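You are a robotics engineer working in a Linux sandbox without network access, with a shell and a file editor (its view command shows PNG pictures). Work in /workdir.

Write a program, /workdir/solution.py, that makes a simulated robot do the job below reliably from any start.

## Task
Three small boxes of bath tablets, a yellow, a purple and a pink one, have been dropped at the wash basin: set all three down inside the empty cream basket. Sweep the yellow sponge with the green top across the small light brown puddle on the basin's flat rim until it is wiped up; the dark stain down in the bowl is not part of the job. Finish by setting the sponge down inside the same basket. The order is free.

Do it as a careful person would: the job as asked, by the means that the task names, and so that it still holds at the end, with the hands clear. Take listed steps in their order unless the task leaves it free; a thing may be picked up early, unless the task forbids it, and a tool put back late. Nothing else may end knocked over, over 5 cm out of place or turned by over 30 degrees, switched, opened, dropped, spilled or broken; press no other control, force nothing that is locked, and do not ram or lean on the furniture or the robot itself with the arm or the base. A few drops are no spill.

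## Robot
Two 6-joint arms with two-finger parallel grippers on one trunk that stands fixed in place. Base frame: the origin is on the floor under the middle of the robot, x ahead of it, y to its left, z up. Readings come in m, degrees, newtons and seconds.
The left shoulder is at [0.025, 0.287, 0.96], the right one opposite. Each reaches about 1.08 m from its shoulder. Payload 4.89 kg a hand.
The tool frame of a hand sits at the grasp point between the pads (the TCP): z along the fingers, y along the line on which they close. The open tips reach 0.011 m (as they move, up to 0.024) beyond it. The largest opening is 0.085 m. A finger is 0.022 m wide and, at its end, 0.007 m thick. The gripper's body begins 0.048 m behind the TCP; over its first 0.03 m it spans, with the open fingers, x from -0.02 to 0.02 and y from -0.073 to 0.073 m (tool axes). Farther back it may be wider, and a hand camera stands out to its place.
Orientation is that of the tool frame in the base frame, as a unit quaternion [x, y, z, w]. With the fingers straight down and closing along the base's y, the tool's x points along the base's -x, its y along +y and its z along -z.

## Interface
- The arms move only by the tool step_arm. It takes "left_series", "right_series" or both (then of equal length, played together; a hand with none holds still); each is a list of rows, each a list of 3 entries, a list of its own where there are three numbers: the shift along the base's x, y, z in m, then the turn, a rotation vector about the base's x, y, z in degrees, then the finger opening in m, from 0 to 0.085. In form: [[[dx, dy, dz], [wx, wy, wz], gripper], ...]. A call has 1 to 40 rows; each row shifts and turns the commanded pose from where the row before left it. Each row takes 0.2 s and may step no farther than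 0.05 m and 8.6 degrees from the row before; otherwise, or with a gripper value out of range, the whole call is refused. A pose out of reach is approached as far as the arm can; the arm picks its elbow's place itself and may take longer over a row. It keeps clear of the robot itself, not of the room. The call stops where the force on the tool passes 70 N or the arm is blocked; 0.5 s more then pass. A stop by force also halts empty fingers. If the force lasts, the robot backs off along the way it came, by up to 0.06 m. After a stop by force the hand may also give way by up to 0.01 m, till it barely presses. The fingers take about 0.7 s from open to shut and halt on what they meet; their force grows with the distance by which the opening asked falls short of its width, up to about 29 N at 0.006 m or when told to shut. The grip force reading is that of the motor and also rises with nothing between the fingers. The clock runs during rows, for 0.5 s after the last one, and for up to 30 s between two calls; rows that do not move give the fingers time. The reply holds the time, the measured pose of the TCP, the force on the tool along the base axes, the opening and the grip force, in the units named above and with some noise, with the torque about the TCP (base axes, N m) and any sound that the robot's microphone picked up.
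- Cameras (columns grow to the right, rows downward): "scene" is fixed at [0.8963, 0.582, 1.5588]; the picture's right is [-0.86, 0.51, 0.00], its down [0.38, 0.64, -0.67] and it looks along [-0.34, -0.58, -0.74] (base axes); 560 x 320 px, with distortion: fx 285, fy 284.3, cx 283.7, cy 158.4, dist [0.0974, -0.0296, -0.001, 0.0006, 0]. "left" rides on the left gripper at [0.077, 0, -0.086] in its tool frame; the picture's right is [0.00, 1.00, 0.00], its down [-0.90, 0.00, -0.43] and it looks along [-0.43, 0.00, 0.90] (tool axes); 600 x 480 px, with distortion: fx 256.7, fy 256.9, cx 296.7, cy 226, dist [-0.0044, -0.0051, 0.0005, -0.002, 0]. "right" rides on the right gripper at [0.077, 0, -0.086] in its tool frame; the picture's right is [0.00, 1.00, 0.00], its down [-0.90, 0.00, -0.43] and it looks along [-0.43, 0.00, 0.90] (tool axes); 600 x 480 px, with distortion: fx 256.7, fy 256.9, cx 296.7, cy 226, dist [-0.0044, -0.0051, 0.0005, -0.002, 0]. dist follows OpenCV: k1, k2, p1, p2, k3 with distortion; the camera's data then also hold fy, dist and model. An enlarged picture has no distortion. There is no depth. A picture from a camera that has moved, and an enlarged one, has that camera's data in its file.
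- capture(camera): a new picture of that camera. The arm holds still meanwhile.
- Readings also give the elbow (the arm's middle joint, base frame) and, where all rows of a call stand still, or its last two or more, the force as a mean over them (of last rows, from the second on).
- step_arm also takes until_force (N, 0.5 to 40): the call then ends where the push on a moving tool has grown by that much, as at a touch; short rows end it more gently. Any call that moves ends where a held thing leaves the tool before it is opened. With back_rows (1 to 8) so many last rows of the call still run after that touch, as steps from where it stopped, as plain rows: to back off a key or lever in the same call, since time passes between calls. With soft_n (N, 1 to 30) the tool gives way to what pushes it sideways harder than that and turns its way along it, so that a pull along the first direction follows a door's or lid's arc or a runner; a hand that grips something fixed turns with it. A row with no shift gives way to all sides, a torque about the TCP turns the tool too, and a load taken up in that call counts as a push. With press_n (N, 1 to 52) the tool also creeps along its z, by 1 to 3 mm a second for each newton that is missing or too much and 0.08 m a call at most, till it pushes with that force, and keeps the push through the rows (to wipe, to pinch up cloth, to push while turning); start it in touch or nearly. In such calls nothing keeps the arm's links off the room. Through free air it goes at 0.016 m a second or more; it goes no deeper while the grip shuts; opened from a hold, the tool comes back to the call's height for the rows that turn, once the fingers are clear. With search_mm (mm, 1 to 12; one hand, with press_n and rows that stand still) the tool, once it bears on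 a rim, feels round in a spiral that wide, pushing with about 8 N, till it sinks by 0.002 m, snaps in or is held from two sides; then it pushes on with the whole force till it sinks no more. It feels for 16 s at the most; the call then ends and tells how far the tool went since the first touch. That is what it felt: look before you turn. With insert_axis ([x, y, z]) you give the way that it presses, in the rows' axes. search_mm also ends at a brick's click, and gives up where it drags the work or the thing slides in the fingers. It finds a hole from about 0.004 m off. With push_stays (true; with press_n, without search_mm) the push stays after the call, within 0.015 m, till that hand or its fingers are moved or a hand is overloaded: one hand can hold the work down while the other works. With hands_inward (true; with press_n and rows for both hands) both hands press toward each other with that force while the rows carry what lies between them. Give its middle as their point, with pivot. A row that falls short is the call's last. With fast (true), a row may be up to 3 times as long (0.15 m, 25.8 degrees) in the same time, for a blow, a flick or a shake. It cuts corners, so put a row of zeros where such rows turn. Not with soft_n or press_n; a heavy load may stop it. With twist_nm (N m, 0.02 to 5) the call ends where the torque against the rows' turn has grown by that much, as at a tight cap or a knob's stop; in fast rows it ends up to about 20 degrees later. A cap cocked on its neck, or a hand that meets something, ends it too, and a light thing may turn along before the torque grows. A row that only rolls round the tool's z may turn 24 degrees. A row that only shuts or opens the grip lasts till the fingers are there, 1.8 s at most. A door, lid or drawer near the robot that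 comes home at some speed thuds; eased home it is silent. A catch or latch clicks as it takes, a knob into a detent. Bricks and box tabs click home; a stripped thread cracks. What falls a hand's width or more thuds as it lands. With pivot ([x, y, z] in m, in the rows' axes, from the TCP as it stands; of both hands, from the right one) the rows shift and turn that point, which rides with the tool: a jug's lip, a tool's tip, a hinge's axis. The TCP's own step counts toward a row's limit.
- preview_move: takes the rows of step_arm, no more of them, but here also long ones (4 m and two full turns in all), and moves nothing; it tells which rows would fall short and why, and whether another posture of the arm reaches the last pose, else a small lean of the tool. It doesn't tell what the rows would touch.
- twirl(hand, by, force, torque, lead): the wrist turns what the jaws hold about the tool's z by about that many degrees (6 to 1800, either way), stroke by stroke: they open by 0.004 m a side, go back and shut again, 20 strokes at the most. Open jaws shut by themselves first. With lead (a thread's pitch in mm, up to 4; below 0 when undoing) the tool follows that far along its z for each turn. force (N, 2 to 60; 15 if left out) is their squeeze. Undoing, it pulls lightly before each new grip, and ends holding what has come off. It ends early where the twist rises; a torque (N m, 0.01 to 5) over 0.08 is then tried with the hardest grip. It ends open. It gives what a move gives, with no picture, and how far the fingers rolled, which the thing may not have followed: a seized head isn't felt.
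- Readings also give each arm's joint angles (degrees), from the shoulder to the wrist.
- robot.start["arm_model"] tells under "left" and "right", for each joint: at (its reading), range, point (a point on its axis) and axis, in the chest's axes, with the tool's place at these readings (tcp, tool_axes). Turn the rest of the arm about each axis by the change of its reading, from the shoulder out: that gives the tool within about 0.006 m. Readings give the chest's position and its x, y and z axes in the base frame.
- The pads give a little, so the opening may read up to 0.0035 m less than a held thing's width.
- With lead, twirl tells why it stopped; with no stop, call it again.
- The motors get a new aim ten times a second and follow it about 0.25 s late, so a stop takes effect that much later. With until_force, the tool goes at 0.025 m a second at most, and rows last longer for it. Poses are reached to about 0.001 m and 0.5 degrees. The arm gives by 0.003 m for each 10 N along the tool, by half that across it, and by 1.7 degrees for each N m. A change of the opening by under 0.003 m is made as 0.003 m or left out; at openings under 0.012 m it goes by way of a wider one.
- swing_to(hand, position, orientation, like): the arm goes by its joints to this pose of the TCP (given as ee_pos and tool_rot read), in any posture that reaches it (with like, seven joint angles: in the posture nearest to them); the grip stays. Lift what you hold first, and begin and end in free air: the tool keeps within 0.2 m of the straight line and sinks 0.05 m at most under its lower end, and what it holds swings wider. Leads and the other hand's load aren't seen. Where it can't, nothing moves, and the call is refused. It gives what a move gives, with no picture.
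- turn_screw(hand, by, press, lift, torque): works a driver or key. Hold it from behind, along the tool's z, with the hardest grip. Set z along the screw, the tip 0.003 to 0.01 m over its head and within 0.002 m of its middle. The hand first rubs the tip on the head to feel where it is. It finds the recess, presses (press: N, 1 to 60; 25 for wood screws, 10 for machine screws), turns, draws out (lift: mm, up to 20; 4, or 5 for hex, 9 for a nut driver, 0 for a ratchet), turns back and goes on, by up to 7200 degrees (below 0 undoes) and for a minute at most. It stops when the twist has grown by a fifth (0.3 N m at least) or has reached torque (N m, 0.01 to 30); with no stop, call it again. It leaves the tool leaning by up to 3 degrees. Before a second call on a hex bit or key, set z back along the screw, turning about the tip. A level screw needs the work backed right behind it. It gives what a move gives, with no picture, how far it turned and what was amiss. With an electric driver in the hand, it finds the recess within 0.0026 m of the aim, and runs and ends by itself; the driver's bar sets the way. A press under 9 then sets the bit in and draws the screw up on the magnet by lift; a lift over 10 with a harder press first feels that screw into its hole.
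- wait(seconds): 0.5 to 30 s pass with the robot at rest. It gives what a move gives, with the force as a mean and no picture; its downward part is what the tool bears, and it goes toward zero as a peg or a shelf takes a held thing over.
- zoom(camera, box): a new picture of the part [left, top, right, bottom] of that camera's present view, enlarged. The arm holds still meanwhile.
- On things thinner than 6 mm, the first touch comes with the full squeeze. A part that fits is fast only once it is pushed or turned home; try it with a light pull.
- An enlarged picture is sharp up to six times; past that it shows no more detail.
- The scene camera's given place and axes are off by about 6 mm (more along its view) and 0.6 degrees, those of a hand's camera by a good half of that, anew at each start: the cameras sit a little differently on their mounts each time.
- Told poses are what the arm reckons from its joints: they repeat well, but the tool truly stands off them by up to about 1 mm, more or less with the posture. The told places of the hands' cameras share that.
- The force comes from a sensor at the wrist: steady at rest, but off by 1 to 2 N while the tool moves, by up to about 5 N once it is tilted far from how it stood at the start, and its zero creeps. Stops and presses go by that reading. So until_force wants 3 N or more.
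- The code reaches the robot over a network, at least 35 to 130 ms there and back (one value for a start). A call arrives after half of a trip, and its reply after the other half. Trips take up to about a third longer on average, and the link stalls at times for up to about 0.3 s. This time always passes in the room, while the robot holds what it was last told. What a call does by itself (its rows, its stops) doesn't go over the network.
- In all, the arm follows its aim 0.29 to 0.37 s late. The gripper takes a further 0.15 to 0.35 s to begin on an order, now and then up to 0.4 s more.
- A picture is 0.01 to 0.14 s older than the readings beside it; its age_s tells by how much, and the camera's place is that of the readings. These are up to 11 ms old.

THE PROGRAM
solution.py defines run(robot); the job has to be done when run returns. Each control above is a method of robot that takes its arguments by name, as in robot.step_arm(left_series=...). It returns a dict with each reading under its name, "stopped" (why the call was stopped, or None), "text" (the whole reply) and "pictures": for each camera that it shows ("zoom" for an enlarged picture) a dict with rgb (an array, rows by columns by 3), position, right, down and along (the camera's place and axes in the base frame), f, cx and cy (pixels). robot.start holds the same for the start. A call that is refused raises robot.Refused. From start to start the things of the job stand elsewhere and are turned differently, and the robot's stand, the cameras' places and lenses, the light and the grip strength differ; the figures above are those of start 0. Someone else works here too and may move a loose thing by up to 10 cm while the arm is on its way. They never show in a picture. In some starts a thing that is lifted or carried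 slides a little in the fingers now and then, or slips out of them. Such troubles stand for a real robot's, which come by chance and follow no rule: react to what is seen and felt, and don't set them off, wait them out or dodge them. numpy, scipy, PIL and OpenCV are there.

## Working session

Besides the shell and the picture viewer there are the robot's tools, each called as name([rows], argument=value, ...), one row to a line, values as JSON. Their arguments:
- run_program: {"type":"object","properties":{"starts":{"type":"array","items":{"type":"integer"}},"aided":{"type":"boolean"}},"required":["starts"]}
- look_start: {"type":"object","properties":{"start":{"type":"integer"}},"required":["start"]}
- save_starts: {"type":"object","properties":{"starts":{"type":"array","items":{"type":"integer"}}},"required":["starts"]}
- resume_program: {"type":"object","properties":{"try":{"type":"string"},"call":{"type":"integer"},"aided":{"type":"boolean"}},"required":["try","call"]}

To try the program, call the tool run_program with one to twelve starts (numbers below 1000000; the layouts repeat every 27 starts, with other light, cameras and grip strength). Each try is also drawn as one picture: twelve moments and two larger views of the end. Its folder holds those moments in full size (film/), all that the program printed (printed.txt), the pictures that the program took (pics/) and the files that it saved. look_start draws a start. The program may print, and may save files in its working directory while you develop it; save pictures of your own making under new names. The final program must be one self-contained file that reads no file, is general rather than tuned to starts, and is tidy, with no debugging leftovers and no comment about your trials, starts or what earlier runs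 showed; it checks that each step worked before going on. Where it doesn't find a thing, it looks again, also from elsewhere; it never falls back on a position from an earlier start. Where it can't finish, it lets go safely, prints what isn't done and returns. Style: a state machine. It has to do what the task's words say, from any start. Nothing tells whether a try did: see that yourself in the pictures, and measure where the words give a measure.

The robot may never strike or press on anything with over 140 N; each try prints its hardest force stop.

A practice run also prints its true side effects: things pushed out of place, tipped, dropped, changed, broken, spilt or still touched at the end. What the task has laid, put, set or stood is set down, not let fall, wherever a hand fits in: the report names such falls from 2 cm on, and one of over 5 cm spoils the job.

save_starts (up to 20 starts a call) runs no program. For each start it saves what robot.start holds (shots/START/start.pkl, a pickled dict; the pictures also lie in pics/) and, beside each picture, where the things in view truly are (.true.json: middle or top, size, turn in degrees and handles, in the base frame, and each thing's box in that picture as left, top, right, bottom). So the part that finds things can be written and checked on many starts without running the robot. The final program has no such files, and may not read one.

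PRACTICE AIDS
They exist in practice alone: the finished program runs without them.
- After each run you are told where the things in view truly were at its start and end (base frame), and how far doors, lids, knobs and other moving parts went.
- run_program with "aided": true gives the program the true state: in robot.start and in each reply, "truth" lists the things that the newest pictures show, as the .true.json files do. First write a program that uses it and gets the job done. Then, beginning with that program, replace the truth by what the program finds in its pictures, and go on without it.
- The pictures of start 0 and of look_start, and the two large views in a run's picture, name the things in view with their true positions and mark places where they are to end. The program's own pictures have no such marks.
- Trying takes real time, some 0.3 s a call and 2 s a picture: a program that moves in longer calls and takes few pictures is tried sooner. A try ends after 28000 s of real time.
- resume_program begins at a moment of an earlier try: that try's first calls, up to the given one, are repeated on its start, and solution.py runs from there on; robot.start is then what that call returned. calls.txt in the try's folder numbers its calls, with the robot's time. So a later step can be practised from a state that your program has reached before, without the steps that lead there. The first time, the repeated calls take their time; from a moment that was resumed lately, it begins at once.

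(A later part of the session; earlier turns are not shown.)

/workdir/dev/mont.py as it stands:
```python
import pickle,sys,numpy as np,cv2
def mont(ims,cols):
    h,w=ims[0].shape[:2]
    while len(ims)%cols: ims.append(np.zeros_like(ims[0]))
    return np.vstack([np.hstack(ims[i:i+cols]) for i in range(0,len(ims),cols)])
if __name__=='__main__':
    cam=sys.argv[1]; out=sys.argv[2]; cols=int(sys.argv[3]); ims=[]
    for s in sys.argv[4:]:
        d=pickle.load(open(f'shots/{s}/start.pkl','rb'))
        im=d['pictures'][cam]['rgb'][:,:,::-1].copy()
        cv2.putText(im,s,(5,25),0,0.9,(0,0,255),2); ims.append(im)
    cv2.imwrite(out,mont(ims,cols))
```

View /workdir/dev/m1.png

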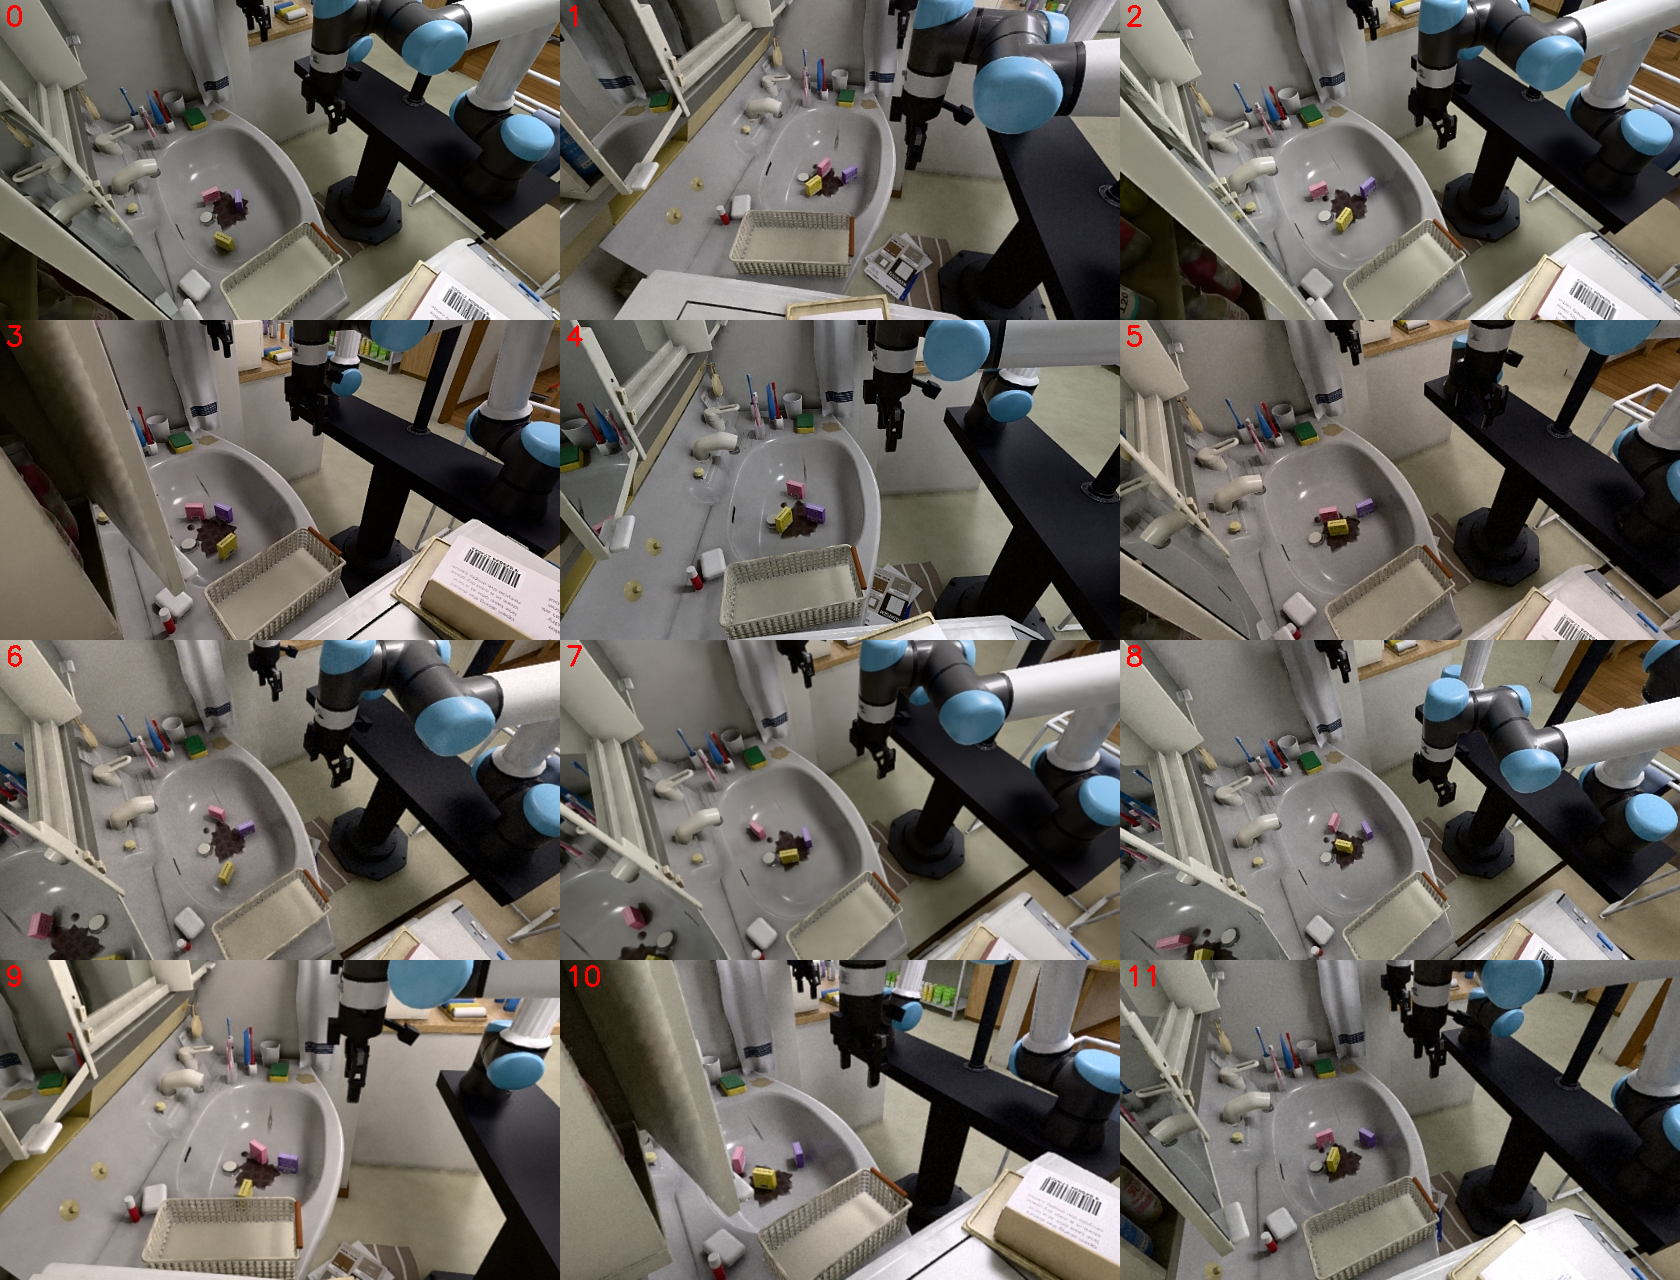

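View /workdir/dev/m2.png

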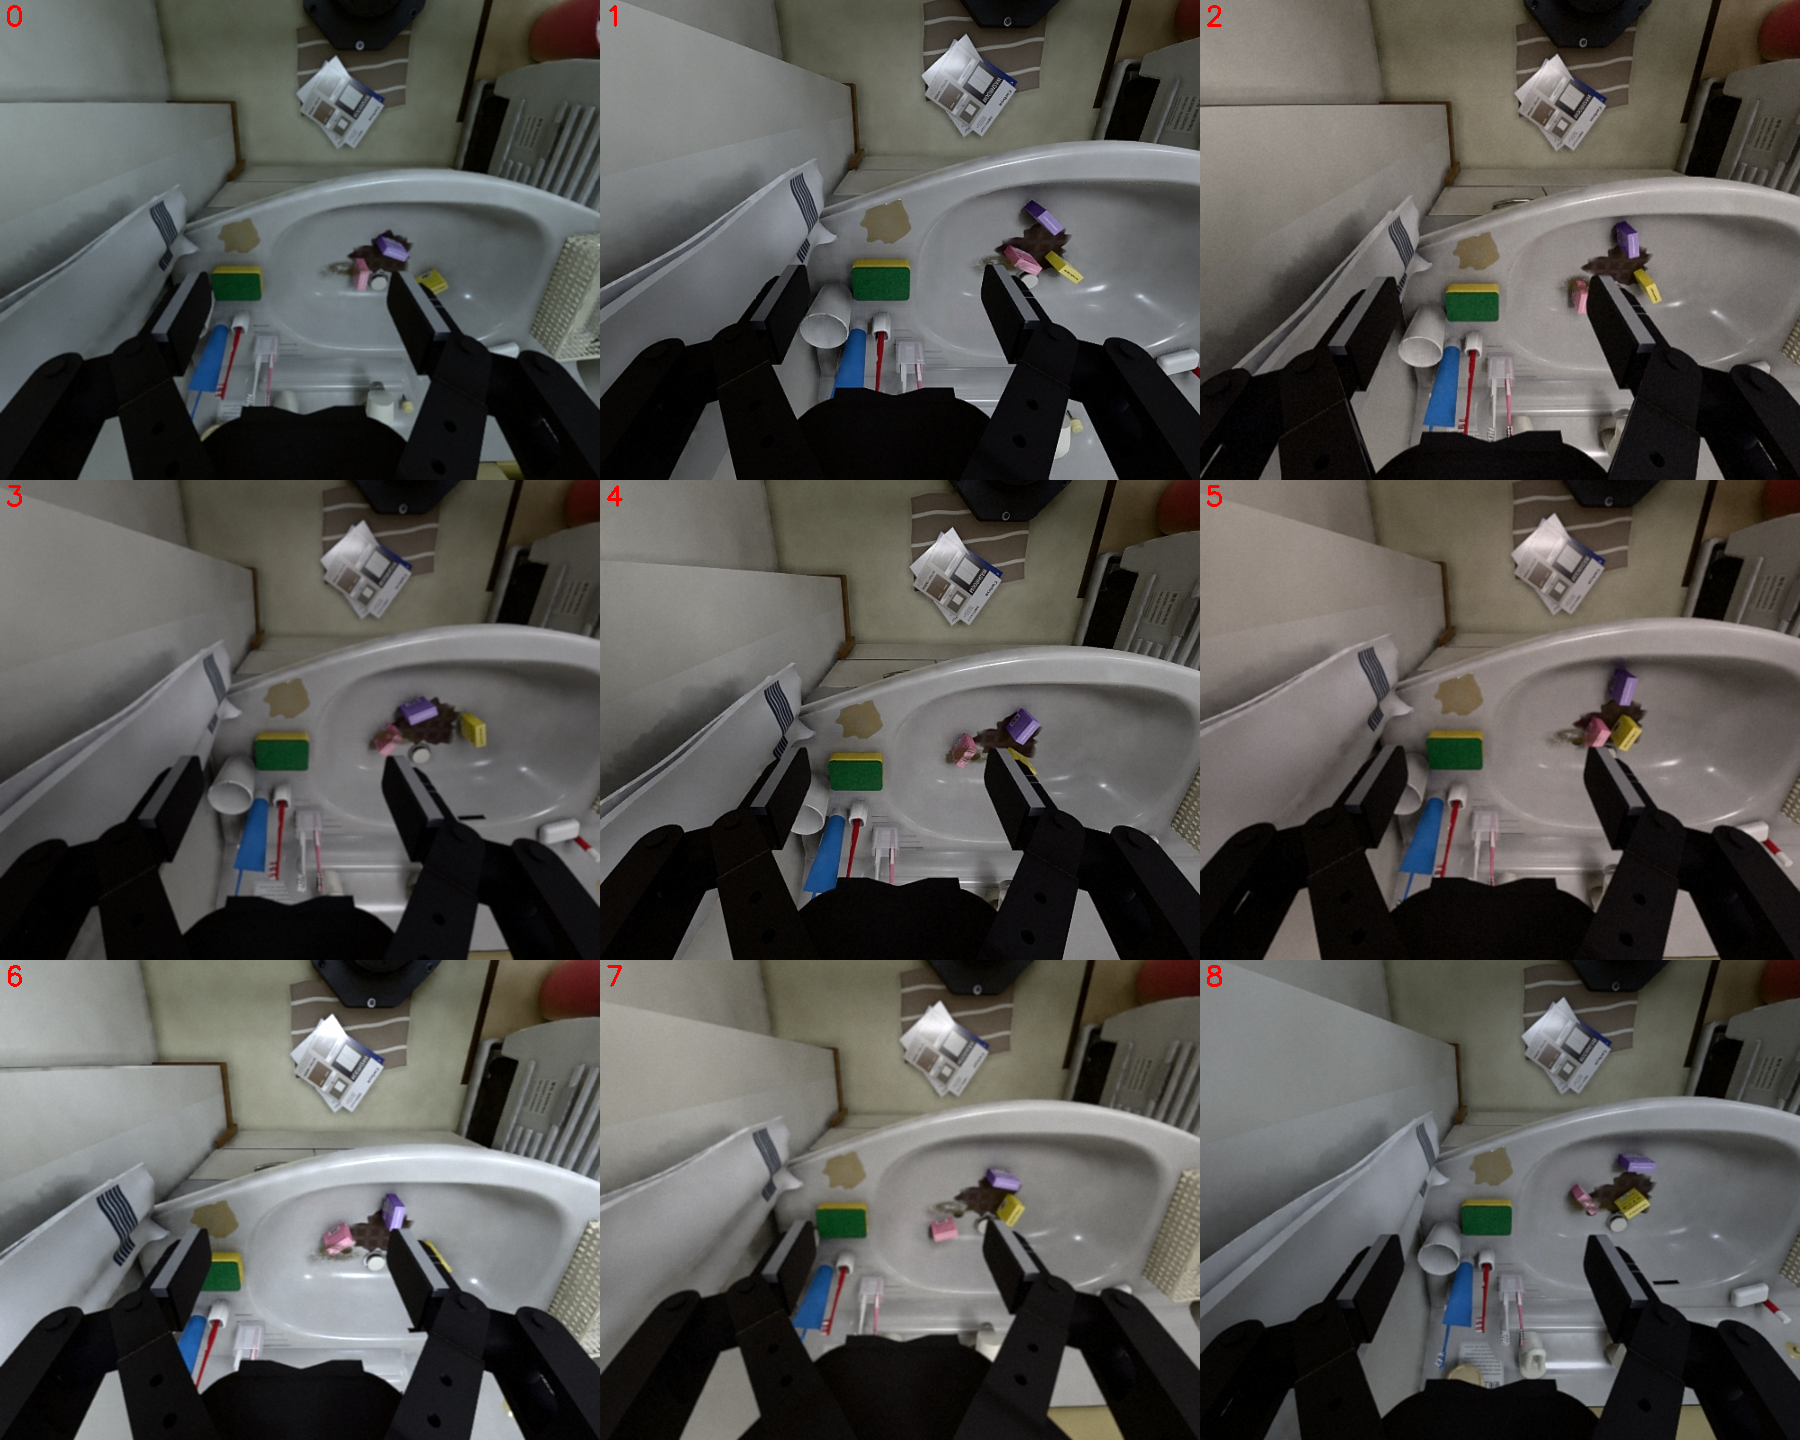

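```bash
cd /workdir; cat > dev/tab2.py <<'E'
import json,pickle,glob,sys,os
allth={}
for s in sorted(int(x) for x in os.listdir('shots')):
    d=pickle.load(open(f'shots/{s}/start.pkl','rb'))
    th={}
    for c in ['left','right','scene']:
        for t in json.load(open(f'shots/{s}/pics/000_{c}.true.json'))['things']:
            th[t['name']+('_top' if 'top' in t else '')]=t
    off=th['sponge']['centre'][1]+0.37
    out=f"{s:2d} off {off:.2f} sp {th['sponge']['centre'][0]} "
    for n in ['yuzu','lavender','blossom']:
        t=th.get(n+' bath tablet box')
        if t: out+=f"| {n[:3]} {t['centre'][0]:.3f} {t['centre'][1]-off:6.3f} {t['centre'][2]:.3f} y{t['yaw']%180:4.0f} t{t['tilt']} "
    t=th.get('soap basket_top'); out+=f"| {t['top'][0]} {t['top'][1]-off:.3f} {t['yaw']}" if t else ''
    print(out)
    for k,t in th.items():
        if 'centre' in t and 'tablet' not in k:
            c=t['centre']; allth[(k,round(c[0],2),round(c[1]-off+1e-3,2))]=([c[0],round(c[1]-off,3),c[2]],t.get('size'),t.get('yaw'),t.get('foot_top_z'))
for k,v in sorted(allth.items()): print(k[0],v)
E
python3 dev/tab2.py
```

```text
 0 off 0.00 sp 0.75 | yuz 0.854  0.111 0.673 y 123 t0 | lav 0.746 -0.012 0.673 y  69 t0 | blo 0.825 -0.083 0.673 y 177 t0 | 0.775 0.355 -84.0
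 1 off -0.05 sp 0.75 | yuz 0.815  0.036 0.673 y  55 t0 | lav 0.692 -0.041 0.673 y  48 t0 | blo 0.796 -0.063 0.673 y  66 t0 | 0.775 0.355 -84.0
 2 off 0.00 sp 0.75 | yuz 0.821  0.043 0.673 y  31 t0 | lav 0.691 -0.035 0.673 y  16 t0 | blo 0.850 -0.118 0.673 y   0 t0 | 0.775 0.355 -84.0
 3 off -0.05 sp 0.75 | yuz 0.780  0.074 0.673 y  19 t0 | lav 0.729 -0.069 0.673 y 116 t0 | blo 0.807 -0.126 0.673 y 145 t0 | 0.775 0.355 -84.0
 4 off -0.10 sp 0.75 | yuz 0.832  0.005 0.673 y  57 t0 | lav 0.729 -0.012 0.673 y 153 t0 | blo 0.796 -0.138 0.673 y 152 t0 | 0.775 0.355 -84.0
 5 off -0.10 sp 0.75 | yuz 0.792 -0.004 0.673 y 158 t0 | lav 0.679 -0.033 0.673 y 176 t0 | blo 0.799 -0.070 0.673 y 161 t0 | 0.775 0.355 -84.0
 6 off -0.05 sp 0.75 | yuz 0.833  0.113 0.673 y  42 t0 | lav 0.706 -0.012 0.673 y 178 t0 | blo 0.778 -0.128 0.673 y 128 t0 | 0.775 0.355 -84.0
 7 off -0.05 sp 0.75 | yuz 0.807  0.024 0.673 y 159 t0 | lav 0.720 -0.011 0.673 y  79 t0 | blo 0.864 -0.140 0.673 y 106 t0 | 0.775 0.355 -84.0
 8 off -0.10 sp 0.75 | yuz 0.793 -0.014 0.673 y 133 t0 | lav 0.685 -0.029 0.673 y  89 t0 | blo 0.781 -0.134 0.673 y  45 t0 | 0.775 0.355 -84.0
 9 off -0.10 sp 0.75 | yuz 0.796  0.108 0.673 y  83 t0 | lav 0.689 -0.030 0.673 y 170 t0 | blo 0.789 -0.073 0.673 y 140 t0 | 0.775 0.355 -84.0
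10 off 0.00 sp 0.75 | yuz 0.799 -0.010 0.673 y 136 t0 | lav 0.670 -0.049 0.673 y  76 t0 | blo 0.834 -0.131 0.673 y  60 t0 | 0.775 0.355 -84.0
11 off -0.05 sp 0.75 | yuz 0.811 -0.010 0.673 y  61 t0 | lav 0.675 -0.066 0.673 y 123 t0 | blo 0.820 -0.121 0.673 y   9 t0 | 0.775 0.355 -84.0
12 off -0.05 sp 0.75 | yuz 0.773  0.105 0.673 y  98 t0 | lav 0.673 -0.022 0.673 y  92 t0 | blo 0.820 -0.086 0.673 y  12 t0 | 0.775 0.355 -84.0
13 off 0.00 sp 0.75 | yuz 0.798  0.132 0.673 y  32 t0 | lav 0.705 -0.026 0.673 y  86 t0 | blo 0.861 -0.070 0.673 y  32 t0 | 0.775 0.355 -84.0
14 off -0.05 sp 0.75 | yuz 0.777  0.138 0.673 y 147 t0 | lav 0.709 -0.051 0.673 y 139 t0 | blo 0.830 -0.087 0.673 y  57 t0 | 0.775 0.355 -84.0
15 off -0.10 sp 0.75 | yuz 0.820  0.078 0.673 y  16 t0 | lav 0.701 -0.000 0.673 y 117 t0 | blo 0.804 -0.085 0.673 y  99 t0 | 0.775 0.355 -84.0
16 off -0.10 sp 0.75 | yuz 0.854  0.081 0.673 y 150 t0 | lav 0.740 -0.038 0.673 y  64 t0 | blo 0.854 -0.139 0.673 y  43 t0 | 0.775 0.355 -84.0
17 off -0.05 sp 0.75 | yuz 0.838  0.096 0.673 y 152 t0 | lav 0.736 -0.061 0.673 y 135 t0 | blo 0.862 -0.092 0.673 y   8 t0 | 0.775 0.355 -84.0
18 off -0.10 sp 0.75 | yuz 0.841  0.096 0.673 y  75 t0 | lav 0.710 -0.051 0.673 y   9 t0 | blo 0.790 -0.117 0.673 y  32 t0 | 0.775 0.355 -84.0
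19 off -0.10 sp 0.75 | yuz 0.809  0.033 0.673 y  10 t0 | lav 0.691 -0.012 0.673 y 110 t0 | blo 0.863 -0.127 0.673 y 129 t0 | 0.775 0.355 -84.0
20 off -0.05 sp 0.75 | yuz 0.804 -0.028 0.673 y  55 t0 | lav 0.668 -0.051 0.673 y 122 t0 | blo 0.872 -0.097 0.673 y 130 t0 | 0.775 0.355 -84.0
21 off -0.05 sp 0.75 | yuz 0.828  0.046 0.673 y 171 t0 | lav 0.689 -0.048 0.673 y  84 t0 | blo 0.812 -0.108 0.673 y  60 t0 | 0.775 0.355 -84.0
22 off 0.00 sp 0.75 | yuz 0.788  0.071 0.673 y  89 t0 | lav 0.684 -0.054 0.673 y  92 t0 | blo 0.800 -0.112 0.673 y  78 t0 | 0.775 0.355 -84.0
23 off -0.05 sp 0.75 | yuz 0.751  0.099 0.673 y 160 t0 | lav 0.697 -0.026 0.673 y 159 t0 | blo 0.798 -0.072 0.673 y 174 t0 | 0.775 0.355 -84.0
24 off -0.05 sp 0.75 | yuz 0.815  0.127 0.673 y  75 t0 | lav 0.744 -0.060 0.673 y 148 t0 | blo 0.864 -0.083 0.673 y   9 t0 | 0.775 0.355 -84.0
25 off -0.10 sp 0.75 | yuz 0.828 -0.018 0.673 y  66 t0 | lav 0.708 -0.066 0.673 y 123 t0 | blo 0.828 -0.136 0.673 y   7 t0 | 0.775 0.355 -84.0
26 off -0.10 sp 0.75 | yuz 0.825 -0.007 0.673 y 108 t0 | lav 0.753 -0.023 0.673 y  72 t0 | blo 0.873 -0.089 0.673 y  15 t0 | 0.775 0.355 -84.0
baby oil bottle ([1.049, 0.329, 1.19], [0.05, 0.032, 0.121], -91.0, [1.13, 1.251])
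baby oil flip cap ([1.048, 0.329, 1.256], None, None, None)
clear toothbrush stand ([0.915, -0.318, 0.82], [0.056, 0.03, 0.06], -90.0, [0.79, 0.85])
hand towel ([0.623, -0.471, 1.028], None, None, None)
lip balm stick ([0.99, 0.3, 0.824], [0.017, 0.017, 0.068], -90.0, [0.79, 0.858])
mirror heater switch ([1.003, 0.228, 1.179], None, None, None)
mirror light switch ([1.003, 0.228, 1.214], None, None, None)
rinsing cup ([0.795, -0.455, 0.833], [0.074, 0.07, 0.085], -90.0, [0.79, 0.875])
soap bar ([0.968, 0.25, 0.802], [0.075, 0.05, 0.024], -70.0, [0.79, 0.814])
soap basket ([0.771, 0.354, 0.833], [0.135, 0.278, 0.086], -84.0, [0.79, 0.876])
soap basket ([0.771, 0.355, 0.833], [0.135, 0.278, 0.086], -84.0, [0.79, 0.876])
sponge ([0.75, -0.37, 0.806], None, None, None)
tissue box ([0.601, 0.682, 1.038], [0.235, 0.11, 0.042], -76.0, [1.017, 1.06])
toothbrush ([0.851, -0.376, 0.885], [0.01, 0.017, 0.175], 10.0, [0.798, 0.973])
toothbrush ([0.851, -0.375, 0.885], [0.01, 0.017, 0.175], 10.0, [0.798, 0.973])
toothbrush ([0.913, -0.335, 0.875], [0.01, 0.017, 0.155], -30.0, [0.798, 0.953])
toothbrush ([0.911, -0.305, 0.875], [0.01, 0.017, 0.155], -90.0, [0.798, 0.953])
toothbrush ([0.942, -0.447, 0.885], [0.01, 0.017, 0.175], -50.0, [0.798, 0.973])
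toothpaste tube ([0.875, -0.418, 0.867], [0.05, 0.034, 0.155], -100.0, [0.79, 0.945])
washer power button ([0.424, 0.592, 0.98], None, None, None)
white toothbrush stand ([0.85, -0.372, 0.812], [0.03, 0.03, 0.045], -80.0, [0.79, 0.835])
```

```bash
cd /workdir; cat > dev/base.py <<'E'
import numpy as np, pickle
from scipy.spatial.transform import Rotation as Rot
DOWN = Rot.from_quat([0,1,0,0])
class Bot:
    def __init__(s, robot):
        s.r=robot; s.last=robot.start; s.op={'left':0.085,'right':0.085}; s.shots=[]
    def pose(s,h): return np.array(s.last[h+'_ee_pos']), Rot.from_quat(s.last[h+'_tool_rot'])
    def move(s,h,p=None,R=None,op=None,v=0.03,w=7.0,**kw):
        p0,R0=s.pose(h)
        p=p0 if p is None else np.array(p,float); R=R0 if R is None else R
        if op is not None: s.op[h]=op
        d=p-p0; rv=(R*R0.inv()).as_rotvec(degrees=True)
        n=max(1,int(np.ceil(max(np.linalg.norm(d)/v,np.linalg.norm(rv)/w))))
        rows=[[list(map(float,d/n)),list(map(float,rv/n)),s.op[h]]]*n
        for i in range(0,n,40):
            s.last=s.r.step_arm(**{h+'_series':rows[i:i+40]},**kw)
            if s.last['stopped']: print('STOP',s.last['stopped']); break
        p1,R1=s.pose(h)
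        print(h,np.round(p1,3),'err',np.round(np.linalg.norm(p1-p),4),round(np.degrees((R*R1.inv()).magnitude()),1),s.last[h+'_joint angles'],s.last[h+'_contact_force'],list(s.last['pictures']))
        return s.last
    def cap(s,c):
        r=s.r.capture(camera=c); s.shots.append((c,r)); return r['pictures'][c]
    def save(s,n): pickle.dump(s.shots,open(n,'wb'))
def ori(yaw=0,tx=0,ty=0): return Rot.from_rotvec([tx,ty,0],degrees=True)*Rot.from_euler('z',yaw,degrees=True)*DOWN
E
cat dev/base.py > solution.py; cat >> solution.py <<'E'
def run(robot):
    b=Bot(robot)
    r=b.move('left',[0.45,0.33,1.15],ori()); print(r['text'])
    b.cap('left')
    for p,R in [([0.55,-0.15,1.1],ori(0,0,-45)),([0.55,0.0,1.1],ori(0,0,-60)),([0.6,-0.15,1.25],ori(0,0,-70)),
                ([0.55,-0.15,1.1],Rot.from_euler('z',-45,degrees=True)*ori(0,0,-45)),
                ([0.7,-0.15,1.1],Rot.from_euler('z',-70,degrees=True)*ori(0,0,-45)),
                ([0.55,-0.2,1.25],Rot.from_euler('z',-70,degrees=True)*ori(0,0,-55)),
                ([0.7,-0.15,0.95],Rot.from_euler('z',-70,degrees=True)*ori(0,0,-20)),
                ([0.7,-0.15,0.95],ori(0,0,-20)),([0.75,-0.05,0.95],ori(0,0,0)),([0.75,-0.25,0.95],ori(0,0,0)),([0.7,-0.1,1.05],ori(0,0,-20)),([0.45,-0.25,1.15],ori(0,0,0))]:
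        b.move('right',p,R); b.cap('right'); b.cap('scene')
    for p,R in [([0.55,0.2,1.15],ori(0,0,-45)),([0.6,0.2,1.25],Rot.from_euler('z',45,degrees=True)*ori(0,0,-45)),([0.65,0.15,1.1],Rot.from_euler('z',60,degrees=True)*ori(0,0,-35)),
                ([0.7,0.1,1.0],ori(0,0,-20)),([0.78,0.35,1.05],ori(0,0,0)),([0.78,0.35,0.95],ori(0,0,0)),([0.75,0.1,0.95],ori(0,0,0)),([0.75,0.0,0.85],ori(0,0,0))]:
        b.move('left',p,R); b.cap('left'); b.cap('scene')
    b.save('survey.pkl')
E
```

```text
(no output)
```

run_program(starts=[0], aided=true)

```text
start 0: the program ran to its end; ended at 48 s after 62 calls; force stops 0; side effects: sponge was laid on the spill, not wiped over it; picture: runs/003_start0/film.png
truly, at the start (base frame, m): yuzu bath tablet box middle [0.854, 0.111, 0.673], turned 123.0 degrees; soap basket top [0.775, 0.355, 0.793], turned -84.0 degrees; lavender bath tablet box middle [0.746, -0.012, 0.673], turned -111.0 degrees; blossom bath tablet box middle [0.825, -0.083, 0.673], turned 177.0 degrees; sponge middle [0.75, -0.37, 0.806]; hand towel middle [0.623, -0.471, 1.028], its own corners [[0.677, -0.441, 0.791], [0.555, -0.466, 0.771], [0.555, -0.475, 0.836], [0.686, -0.483, 0.842]], 5% lying open; soap basket middle [0.771, 0.354, 0.833], turned -84.0 degrees; toothbrush middle [0.851, -0.376, 0.885], turned 10.0 degrees
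truly, at the end (base frame, m): yuzu bath tablet box middle [0.854, 0.111, 0.673], turned 123.0 degrees; soap basket top [0.775, 0.355, 0.793], turned -84.0 degrees; lavender bath tablet box middle [0.746, -0.012, 0.673], turned -111.0 degrees; blossom bath tablet box middle [0.825, -0.083, 0.673], turned 177.0 degrees; sponge middle [0.75, -0.37, 0.806]; pop-up plug middle [0.872, -0.021, 0.652], slid to 0.012 (shut 0.0, open 0.012); drain knob middle [1.037, 0.0, 0.878], slid to -0.0 (shut 0.0, open 0.024); hand towel middle [0.623, -0.471, 1.028], its own corners [[0.677, -0.441, 0.791], [0.555, -0.466, 0.771], [0.554, -0.475, 0.837], [0.684, -0.482, 0.841]], 5% lying open; soap bar middle [0.968, 0.25, 0.802], turned -70.0 degrees; toothbrush middle [0.911, -0.305, 0.875], turned -90.0 degrees; soap basket middle [0.771, 0.354, 0.833], turned -84.0 degrees; clear toothbrush stand middle [0.915, -0.318, 0.82], turned -90.0 degrees; toothbrush middle [0.913, -0.335, 0.875], turned -30.0 degrees; lip balm stick middle [0.99, 0.3, 0.824], turned -90.0 degrees; white toothbrush stand middle [0.85, -0.372, 0.812], turned -80.0 degrees; toothbrush middle [0.851, -0.376, 0.885], turned 10.0 degrees
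truly, parts that move: washer power button slides from 0 (shut) to 3 (open) mm: -0 at the start, -0 to -0 on the way, -0 at the end; washer start button slides from 0 (shut) to 3 (open) mm: -0 at the start, -0 to -0 on the way, -0 at the end; washer course button slides from 0 (shut) to 3 (open) mm: -0 at the start, -0 to -0 on the way, -0 at the end; washer dry button slides from 0 (shut) to 3 (open) mm: -0 at the start, -0 to -0 on the way, -0 at the end; basin tap turns from 0 (shut) to 28 (open) degrees: -0 at the start, -0 to -0 on the way, -0 at the end; drain knob slides from 0 (shut) to 24 (open) mm: -0 at the start, -0 to -0 on the way, -0 at the end; pop-up plug slides from 0 (shut) to 12 (open) mm: 12 at the start, 12 to 12 on the way, 12 at the end; mirror light switch turns from -10 (shut) to 10 (open) degrees: -10 at the start, -10 to -10 on the way, -10 at the end
 -0.001]
right_contact_force: [0.0, -0.1, -0.1]
right_ft_torque: [0.02, 0.01, 0.02]
right_opening: 0.0852
right_grasp_force: 0.1
right_joint angles: [4.4, -5.4, 0.0, 95.5, 90.0, 90.0, 4.4]
right_elbow: [0.0199, -0.4159, 1.3829]
left joints allow a turn about the tool's z of: [160.0, -180.0]
chest position: [0.0001, -0.0001, 0.96]
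chest axes: [[1.0, 0.0001, 0.0], [-0.0001, 1.0, 0.0], [0.0, 0.0, 1.0]]
right [ 0.55  -0.15   1.101] err 0.0007 0.3 [21.5, -3.4, 0.0, 120.8, 160.2, 104.9, 15.7] [-0.7, -1.3, 0.5] []
right [0.549 0.    1.1  ] err 0.0014 0.4 [41.1, 14.8, 0.0, 111.1, 178.3, 124.9, 23.2] [-0.5, -1.6, -0.4] []
right [ 0.6  -0.15  1.25] err 0.0007 0.4 [21.7, -1.4, 0.0, 113.2, 180.9, 110.1, 7.8] [-0.8, -1.2, -0.9] []
right [ 0.55 -0.15  1.1 ] err 0.0005 0.3 [32.2, 7.4, 0.0, 102.1, 121.7, 133.4, 72.4] [-1.0, 0.2, 0.1] []
right [ 0.699 -0.15   1.101] err 0.0014 0.2 [26.0, 31.3, 0.0, 64.8, 90.3, 134.9, 98.2] [-1.0, 1.0, -0.6] []
right [ 0.551 -0.199  1.248] err 0.0018 0.5 [30.6, 11.3, 0.0, 73.4, 70.5, 143.3, 107.6] [-0.1, 1.0, -0.6] []
right [ 0.699 -0.15   0.95 ] err 0.0007 0.3 [18.7, 32.1, 0.0, 79.3, 111.7, 110.2, 88.6] [-0.7, -0.2, 0.1] []
right [ 0.701 -0.151  0.95 ] err 0.0011 0.2 [13.3, 24.3, 0.0, 97.0, 141.0, 94.5, 12.4] [0.2, -0.8, 0.4] []
right [ 0.75  -0.049  0.949] err 0.0013 0.3 [18.4, 42.7, 0.0, 59.2, 101.7, 90.1, 18.5] [-0.2, 0.2, 0.2] []
right [ 0.75  -0.251  0.95 ] err 0.0012 0.2 [2.8, 32.3, 0.0, 76.6, 109.0, 89.8, 2.8] [0.1, 0.5, -0.5] []
right [ 0.7   -0.099  1.05 ] err 0.001 0.2 [17.8, 21.8, 0.0, 84.4, 125.5, 95.9, 17.0] [0.2, -0.9, -0.1] []
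right [ 0.449 -0.25   1.149] err 0.0012 0.3 [5.1, -12.2, 0.0, 99.9, 87.9, 89.9, 5.0] [0.3, 0.4, 0.1] []
left [0.55 0.2  1.15] err 0.0004 0.1 [14.2, -10.9, 0.0, 119.5, 152.7, 99.9, 10.3] [-1.0, -0.6, 1.0] []
left [0.599 0.2   1.25 ] err 0.0007 0.3 [24.9, 4.8, 0.0, 84.6, 108.8, 131.7, 62.2] [0.1, -0.1, 0.5] []
left [0.65 0.15 1.1 ] err 0.0007 0.4 [24.9, 20.8, 0.0, 78.7, 102.8, 124.7, 83.8] [0.7, 0.3, 0.9] []
left [0.7 0.1 1. ] err 0.0005 0.1 [17.9, 24.0, 0.0, 89.0, 132.2, 96.2, 16.9] [-0.4, -0.3, 0.3] []
left [0.78 0.35 1.05] err 0.0003 0.4 [-5.2, 31.3, 0.0, 63.2, 94.2, 89.7, -5.2] [-0.4, -0.2, 0.1] []
left [0.78 0.35 0.95] err 0.0004 0.3 [-5.1, 34.1, 0.0, 73.8, 107.9, 90.2, -5.0] [0.0, 0.0, 0.4] []
left [0.75  0.099 0.949] err 0.0011 0.4 [14.9, 39.5, 0.0, 64.8, 104.2, 90.3, 15.0] [-0.4, -0.2, -0.2] []
left [0.749 0.    0.85 ] err 0.0008 0.4 [21.8, 50.5, 0.0, 60.2, 111.0, 90.1, 21.9] [-0.3, 0.1, 0.1] []
```

```bash
cd /workdir; ls runs/003_start0 runs/003_start0/* | head -120; head -30 runs/003_start0/printed.txt; cat > dev/sm.py <<'E'
import pickle,sys,cv2,numpy as np
sys.path.insert(0,'dev')
from mont import mont
sh=pickle.load(open(sys.argv[1],'rb'))
idx=[int(a) for a in sys.argv[4:]]
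ims=[]
for i in idx:
    c,r=sh[i]; im=r['pictures'][c]['rgb'][:,:,::-1].copy(); cv2.putText(im,str(i),(5,25),0,0.9,(0,0,255),2); ims.append(im)
cv2.imwrite(sys.argv[2],mont(ims,int(sys.argv[3])))
E
python3 dev/sm.py runs/003_start0/survey.pkl dev/m1.png 3 1 3 5 7 9 11 13 15 17; python3 dev/sm.py runs/003_start0/survey.pkl dev/m2.png 3 19 21 25 27 29 31 33 35 39
```

```text
runs/003_start0/calls.txt
runs/003_start0/film.png
runs/003_start0/printed.txt
runs/003_start0/solution.py
runs/003_start0/survey.pkl

runs/003_start0:
calls.txt
film
film.png
pics
printed.txt
solution.py
survey.pkl

runs/003_start0/film:
00_0s.png
01_6s.png
02_11s.png
03_15s.png
04_21s.png
05_25s.png
06_27s.png
07_32s.png
08_37s.png
09_42s.png
10_46s.png
11_48s.png

runs/003_start0/pics:
000_left.json
000_left.png
000_right.json
000_right.png
000_scene.json
000_scene.png
002_left.json
002_left.png
004_right.json
004_right.png
005_scene.json
005_scene.png
007_right.json
007_right.png
008_scene.json
008_scene.png
010_right.json
010_right.png
011_scene.json
011_scene.png
013_right.json
013_right.png
014_scene.json
014_scene.png
016_right.json
016_right.png
017_scene.json
017_scene.png
019_right.json
019_right.png
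020_scene.json
020_scene.png
022_right.json
022_right.png
023_scene.json
023_scene.png
025_right.json
025_right.png
026_scene.json
026_scene.png
028_right.json
028_right.png
029_scene.json
029_scene.png
031_right.json
031_right.png
032_scene.json
032_scene.png
034_right.json
034_right.png
035_scene.json
035_scene.png
037_right.json
037_right.png
038_scene.json
038_scene.png
040_left.json
040_left.png
041_scene.json
041_scene.png
043_left.json
043_left.png
044_scene.json
044_scene.png
046_left.json
046_left.png
047_scene.json
047_scene.png
049_left.json
049_left.png
050_scene.json
050_scene.png
052_left.json
052_left.png
053_scene.json
053_scene.png
055_left.json
055_left.png
056_scene.json
056_scene.png
058_left.json
058_left.png
059_scene.json
059_scene.png
061_left.json
061_left.png
062_scene.json
062_scene.png
left [0.45 0.33 1.15] err 0.0005 0.3 [-6.8, -15.7, 0.0, 102.4, 86.8, 89.8, -6.8] [-0.4, -0.3, -0.3] []
time_s: 2.1
left_ee_pos: [0.45, 0.3305, 1.15]
left_tool_rot: [0.0, 1.0, -0.002, 0.001]
left_contact_force: [-0.4, -0.3, -0.3]
left_ft_torque: [0.05, -0.06, 0.01]
left_opening: 0.0852
left_grasp_force: 0.2
left_joint angles: [-6.8, -15.7, 0.0, 102.4, 86.8, 89.8, -6.8]
left_elbow: [-0.0531, 0.4, 1.3692]
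right_ee_pos: [0.5002, -0.2514, 1.1402]
right_tool_rot: [0.0, 1.0, 0.0, -0.001]
right_contact_force: [0.0, -0.1, -0.1]
right_ft_torque: [0.02, 0.01, 0.02]
right_opening: 0.0852
right_grasp_force: 0.1
right_joint angles: [4.4, -5.4, 0.0, 95.5, 90.0, 90.0, 4.4]
right_elbow: [0.0199, -0.4159, 1.3829]
left joints allow a turn about the tool's z of: [160.0, -180.0]
chest position: [0.0001, -0.0001, 0.96]
chest axes: [[1.0, 0.0001, 0.0], [-0.0001, 1.0, 0.0], [0.0, 0.0, 1.0]]
right [ 0.55  -0.15   1.101] err 0.0007 0.3 [21.5, -3.4, 0.0, 120.8, 160.2, 104.9, 15.7] [-0.7, -1.3, 0.5] []
right [0.549 0.    1.1  ] err 0.0014 0.4 [41.1, 14.8, 0.0, 111.1, 178.3, 124.9, 23.2] [-0.5, -1.6, -0.4] []
right [ 0.6  -0.15  1.25] err 0.0007 0.4 [21.7, -1.4, 0.0, 113.2, 180.9, 110.1, 7.8] [-0.8, -1.2, -0.9] []
right [ 0.55 -0.15  1.1 ] err 0.0005 0.3 [32.2, 7.4, 0.0, 102.1, 121.7, 133.4, 72.4] [-1.0, 0.2, 0.1] []
right [ 0.699 -0.15   1.101] err 0.0014 0.2 [26.0, 31.3, 0.0, 64.8, 90.3, 134.9, 98.2] [-1.0, 1.0, -0.6] []
right [ 0.551 -0.199  1.248] err 0.0018 0.5 [30.6, 11.3, 0.0, 73.4, 70.5, 143.3, 107.6] [-0.1, 1.0, -0.6] []
right [ 0.699 -0.15   0.95 ] err 0.0007 0.3 [18.7, 32.1, 0.0, 79.3, 111.7, 110.2, 88.6] [-0.7, -0.2, 0.1] []
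right [ 0.701 -0.151  0.95 ] err 0.0011 0.2 [13.3, 24.3, 0.0, 97.0, 141.0, 94.5, 12.4] [0.2, -0.8, 0.4] []
right [ 0.75  -0.049  0.949] err 0.0013 0.3 [18.4, 42.7, 0.0, 59.2, 101.7, 90.1, 18.5] [-0.2, 0.2, 0.2] []
```

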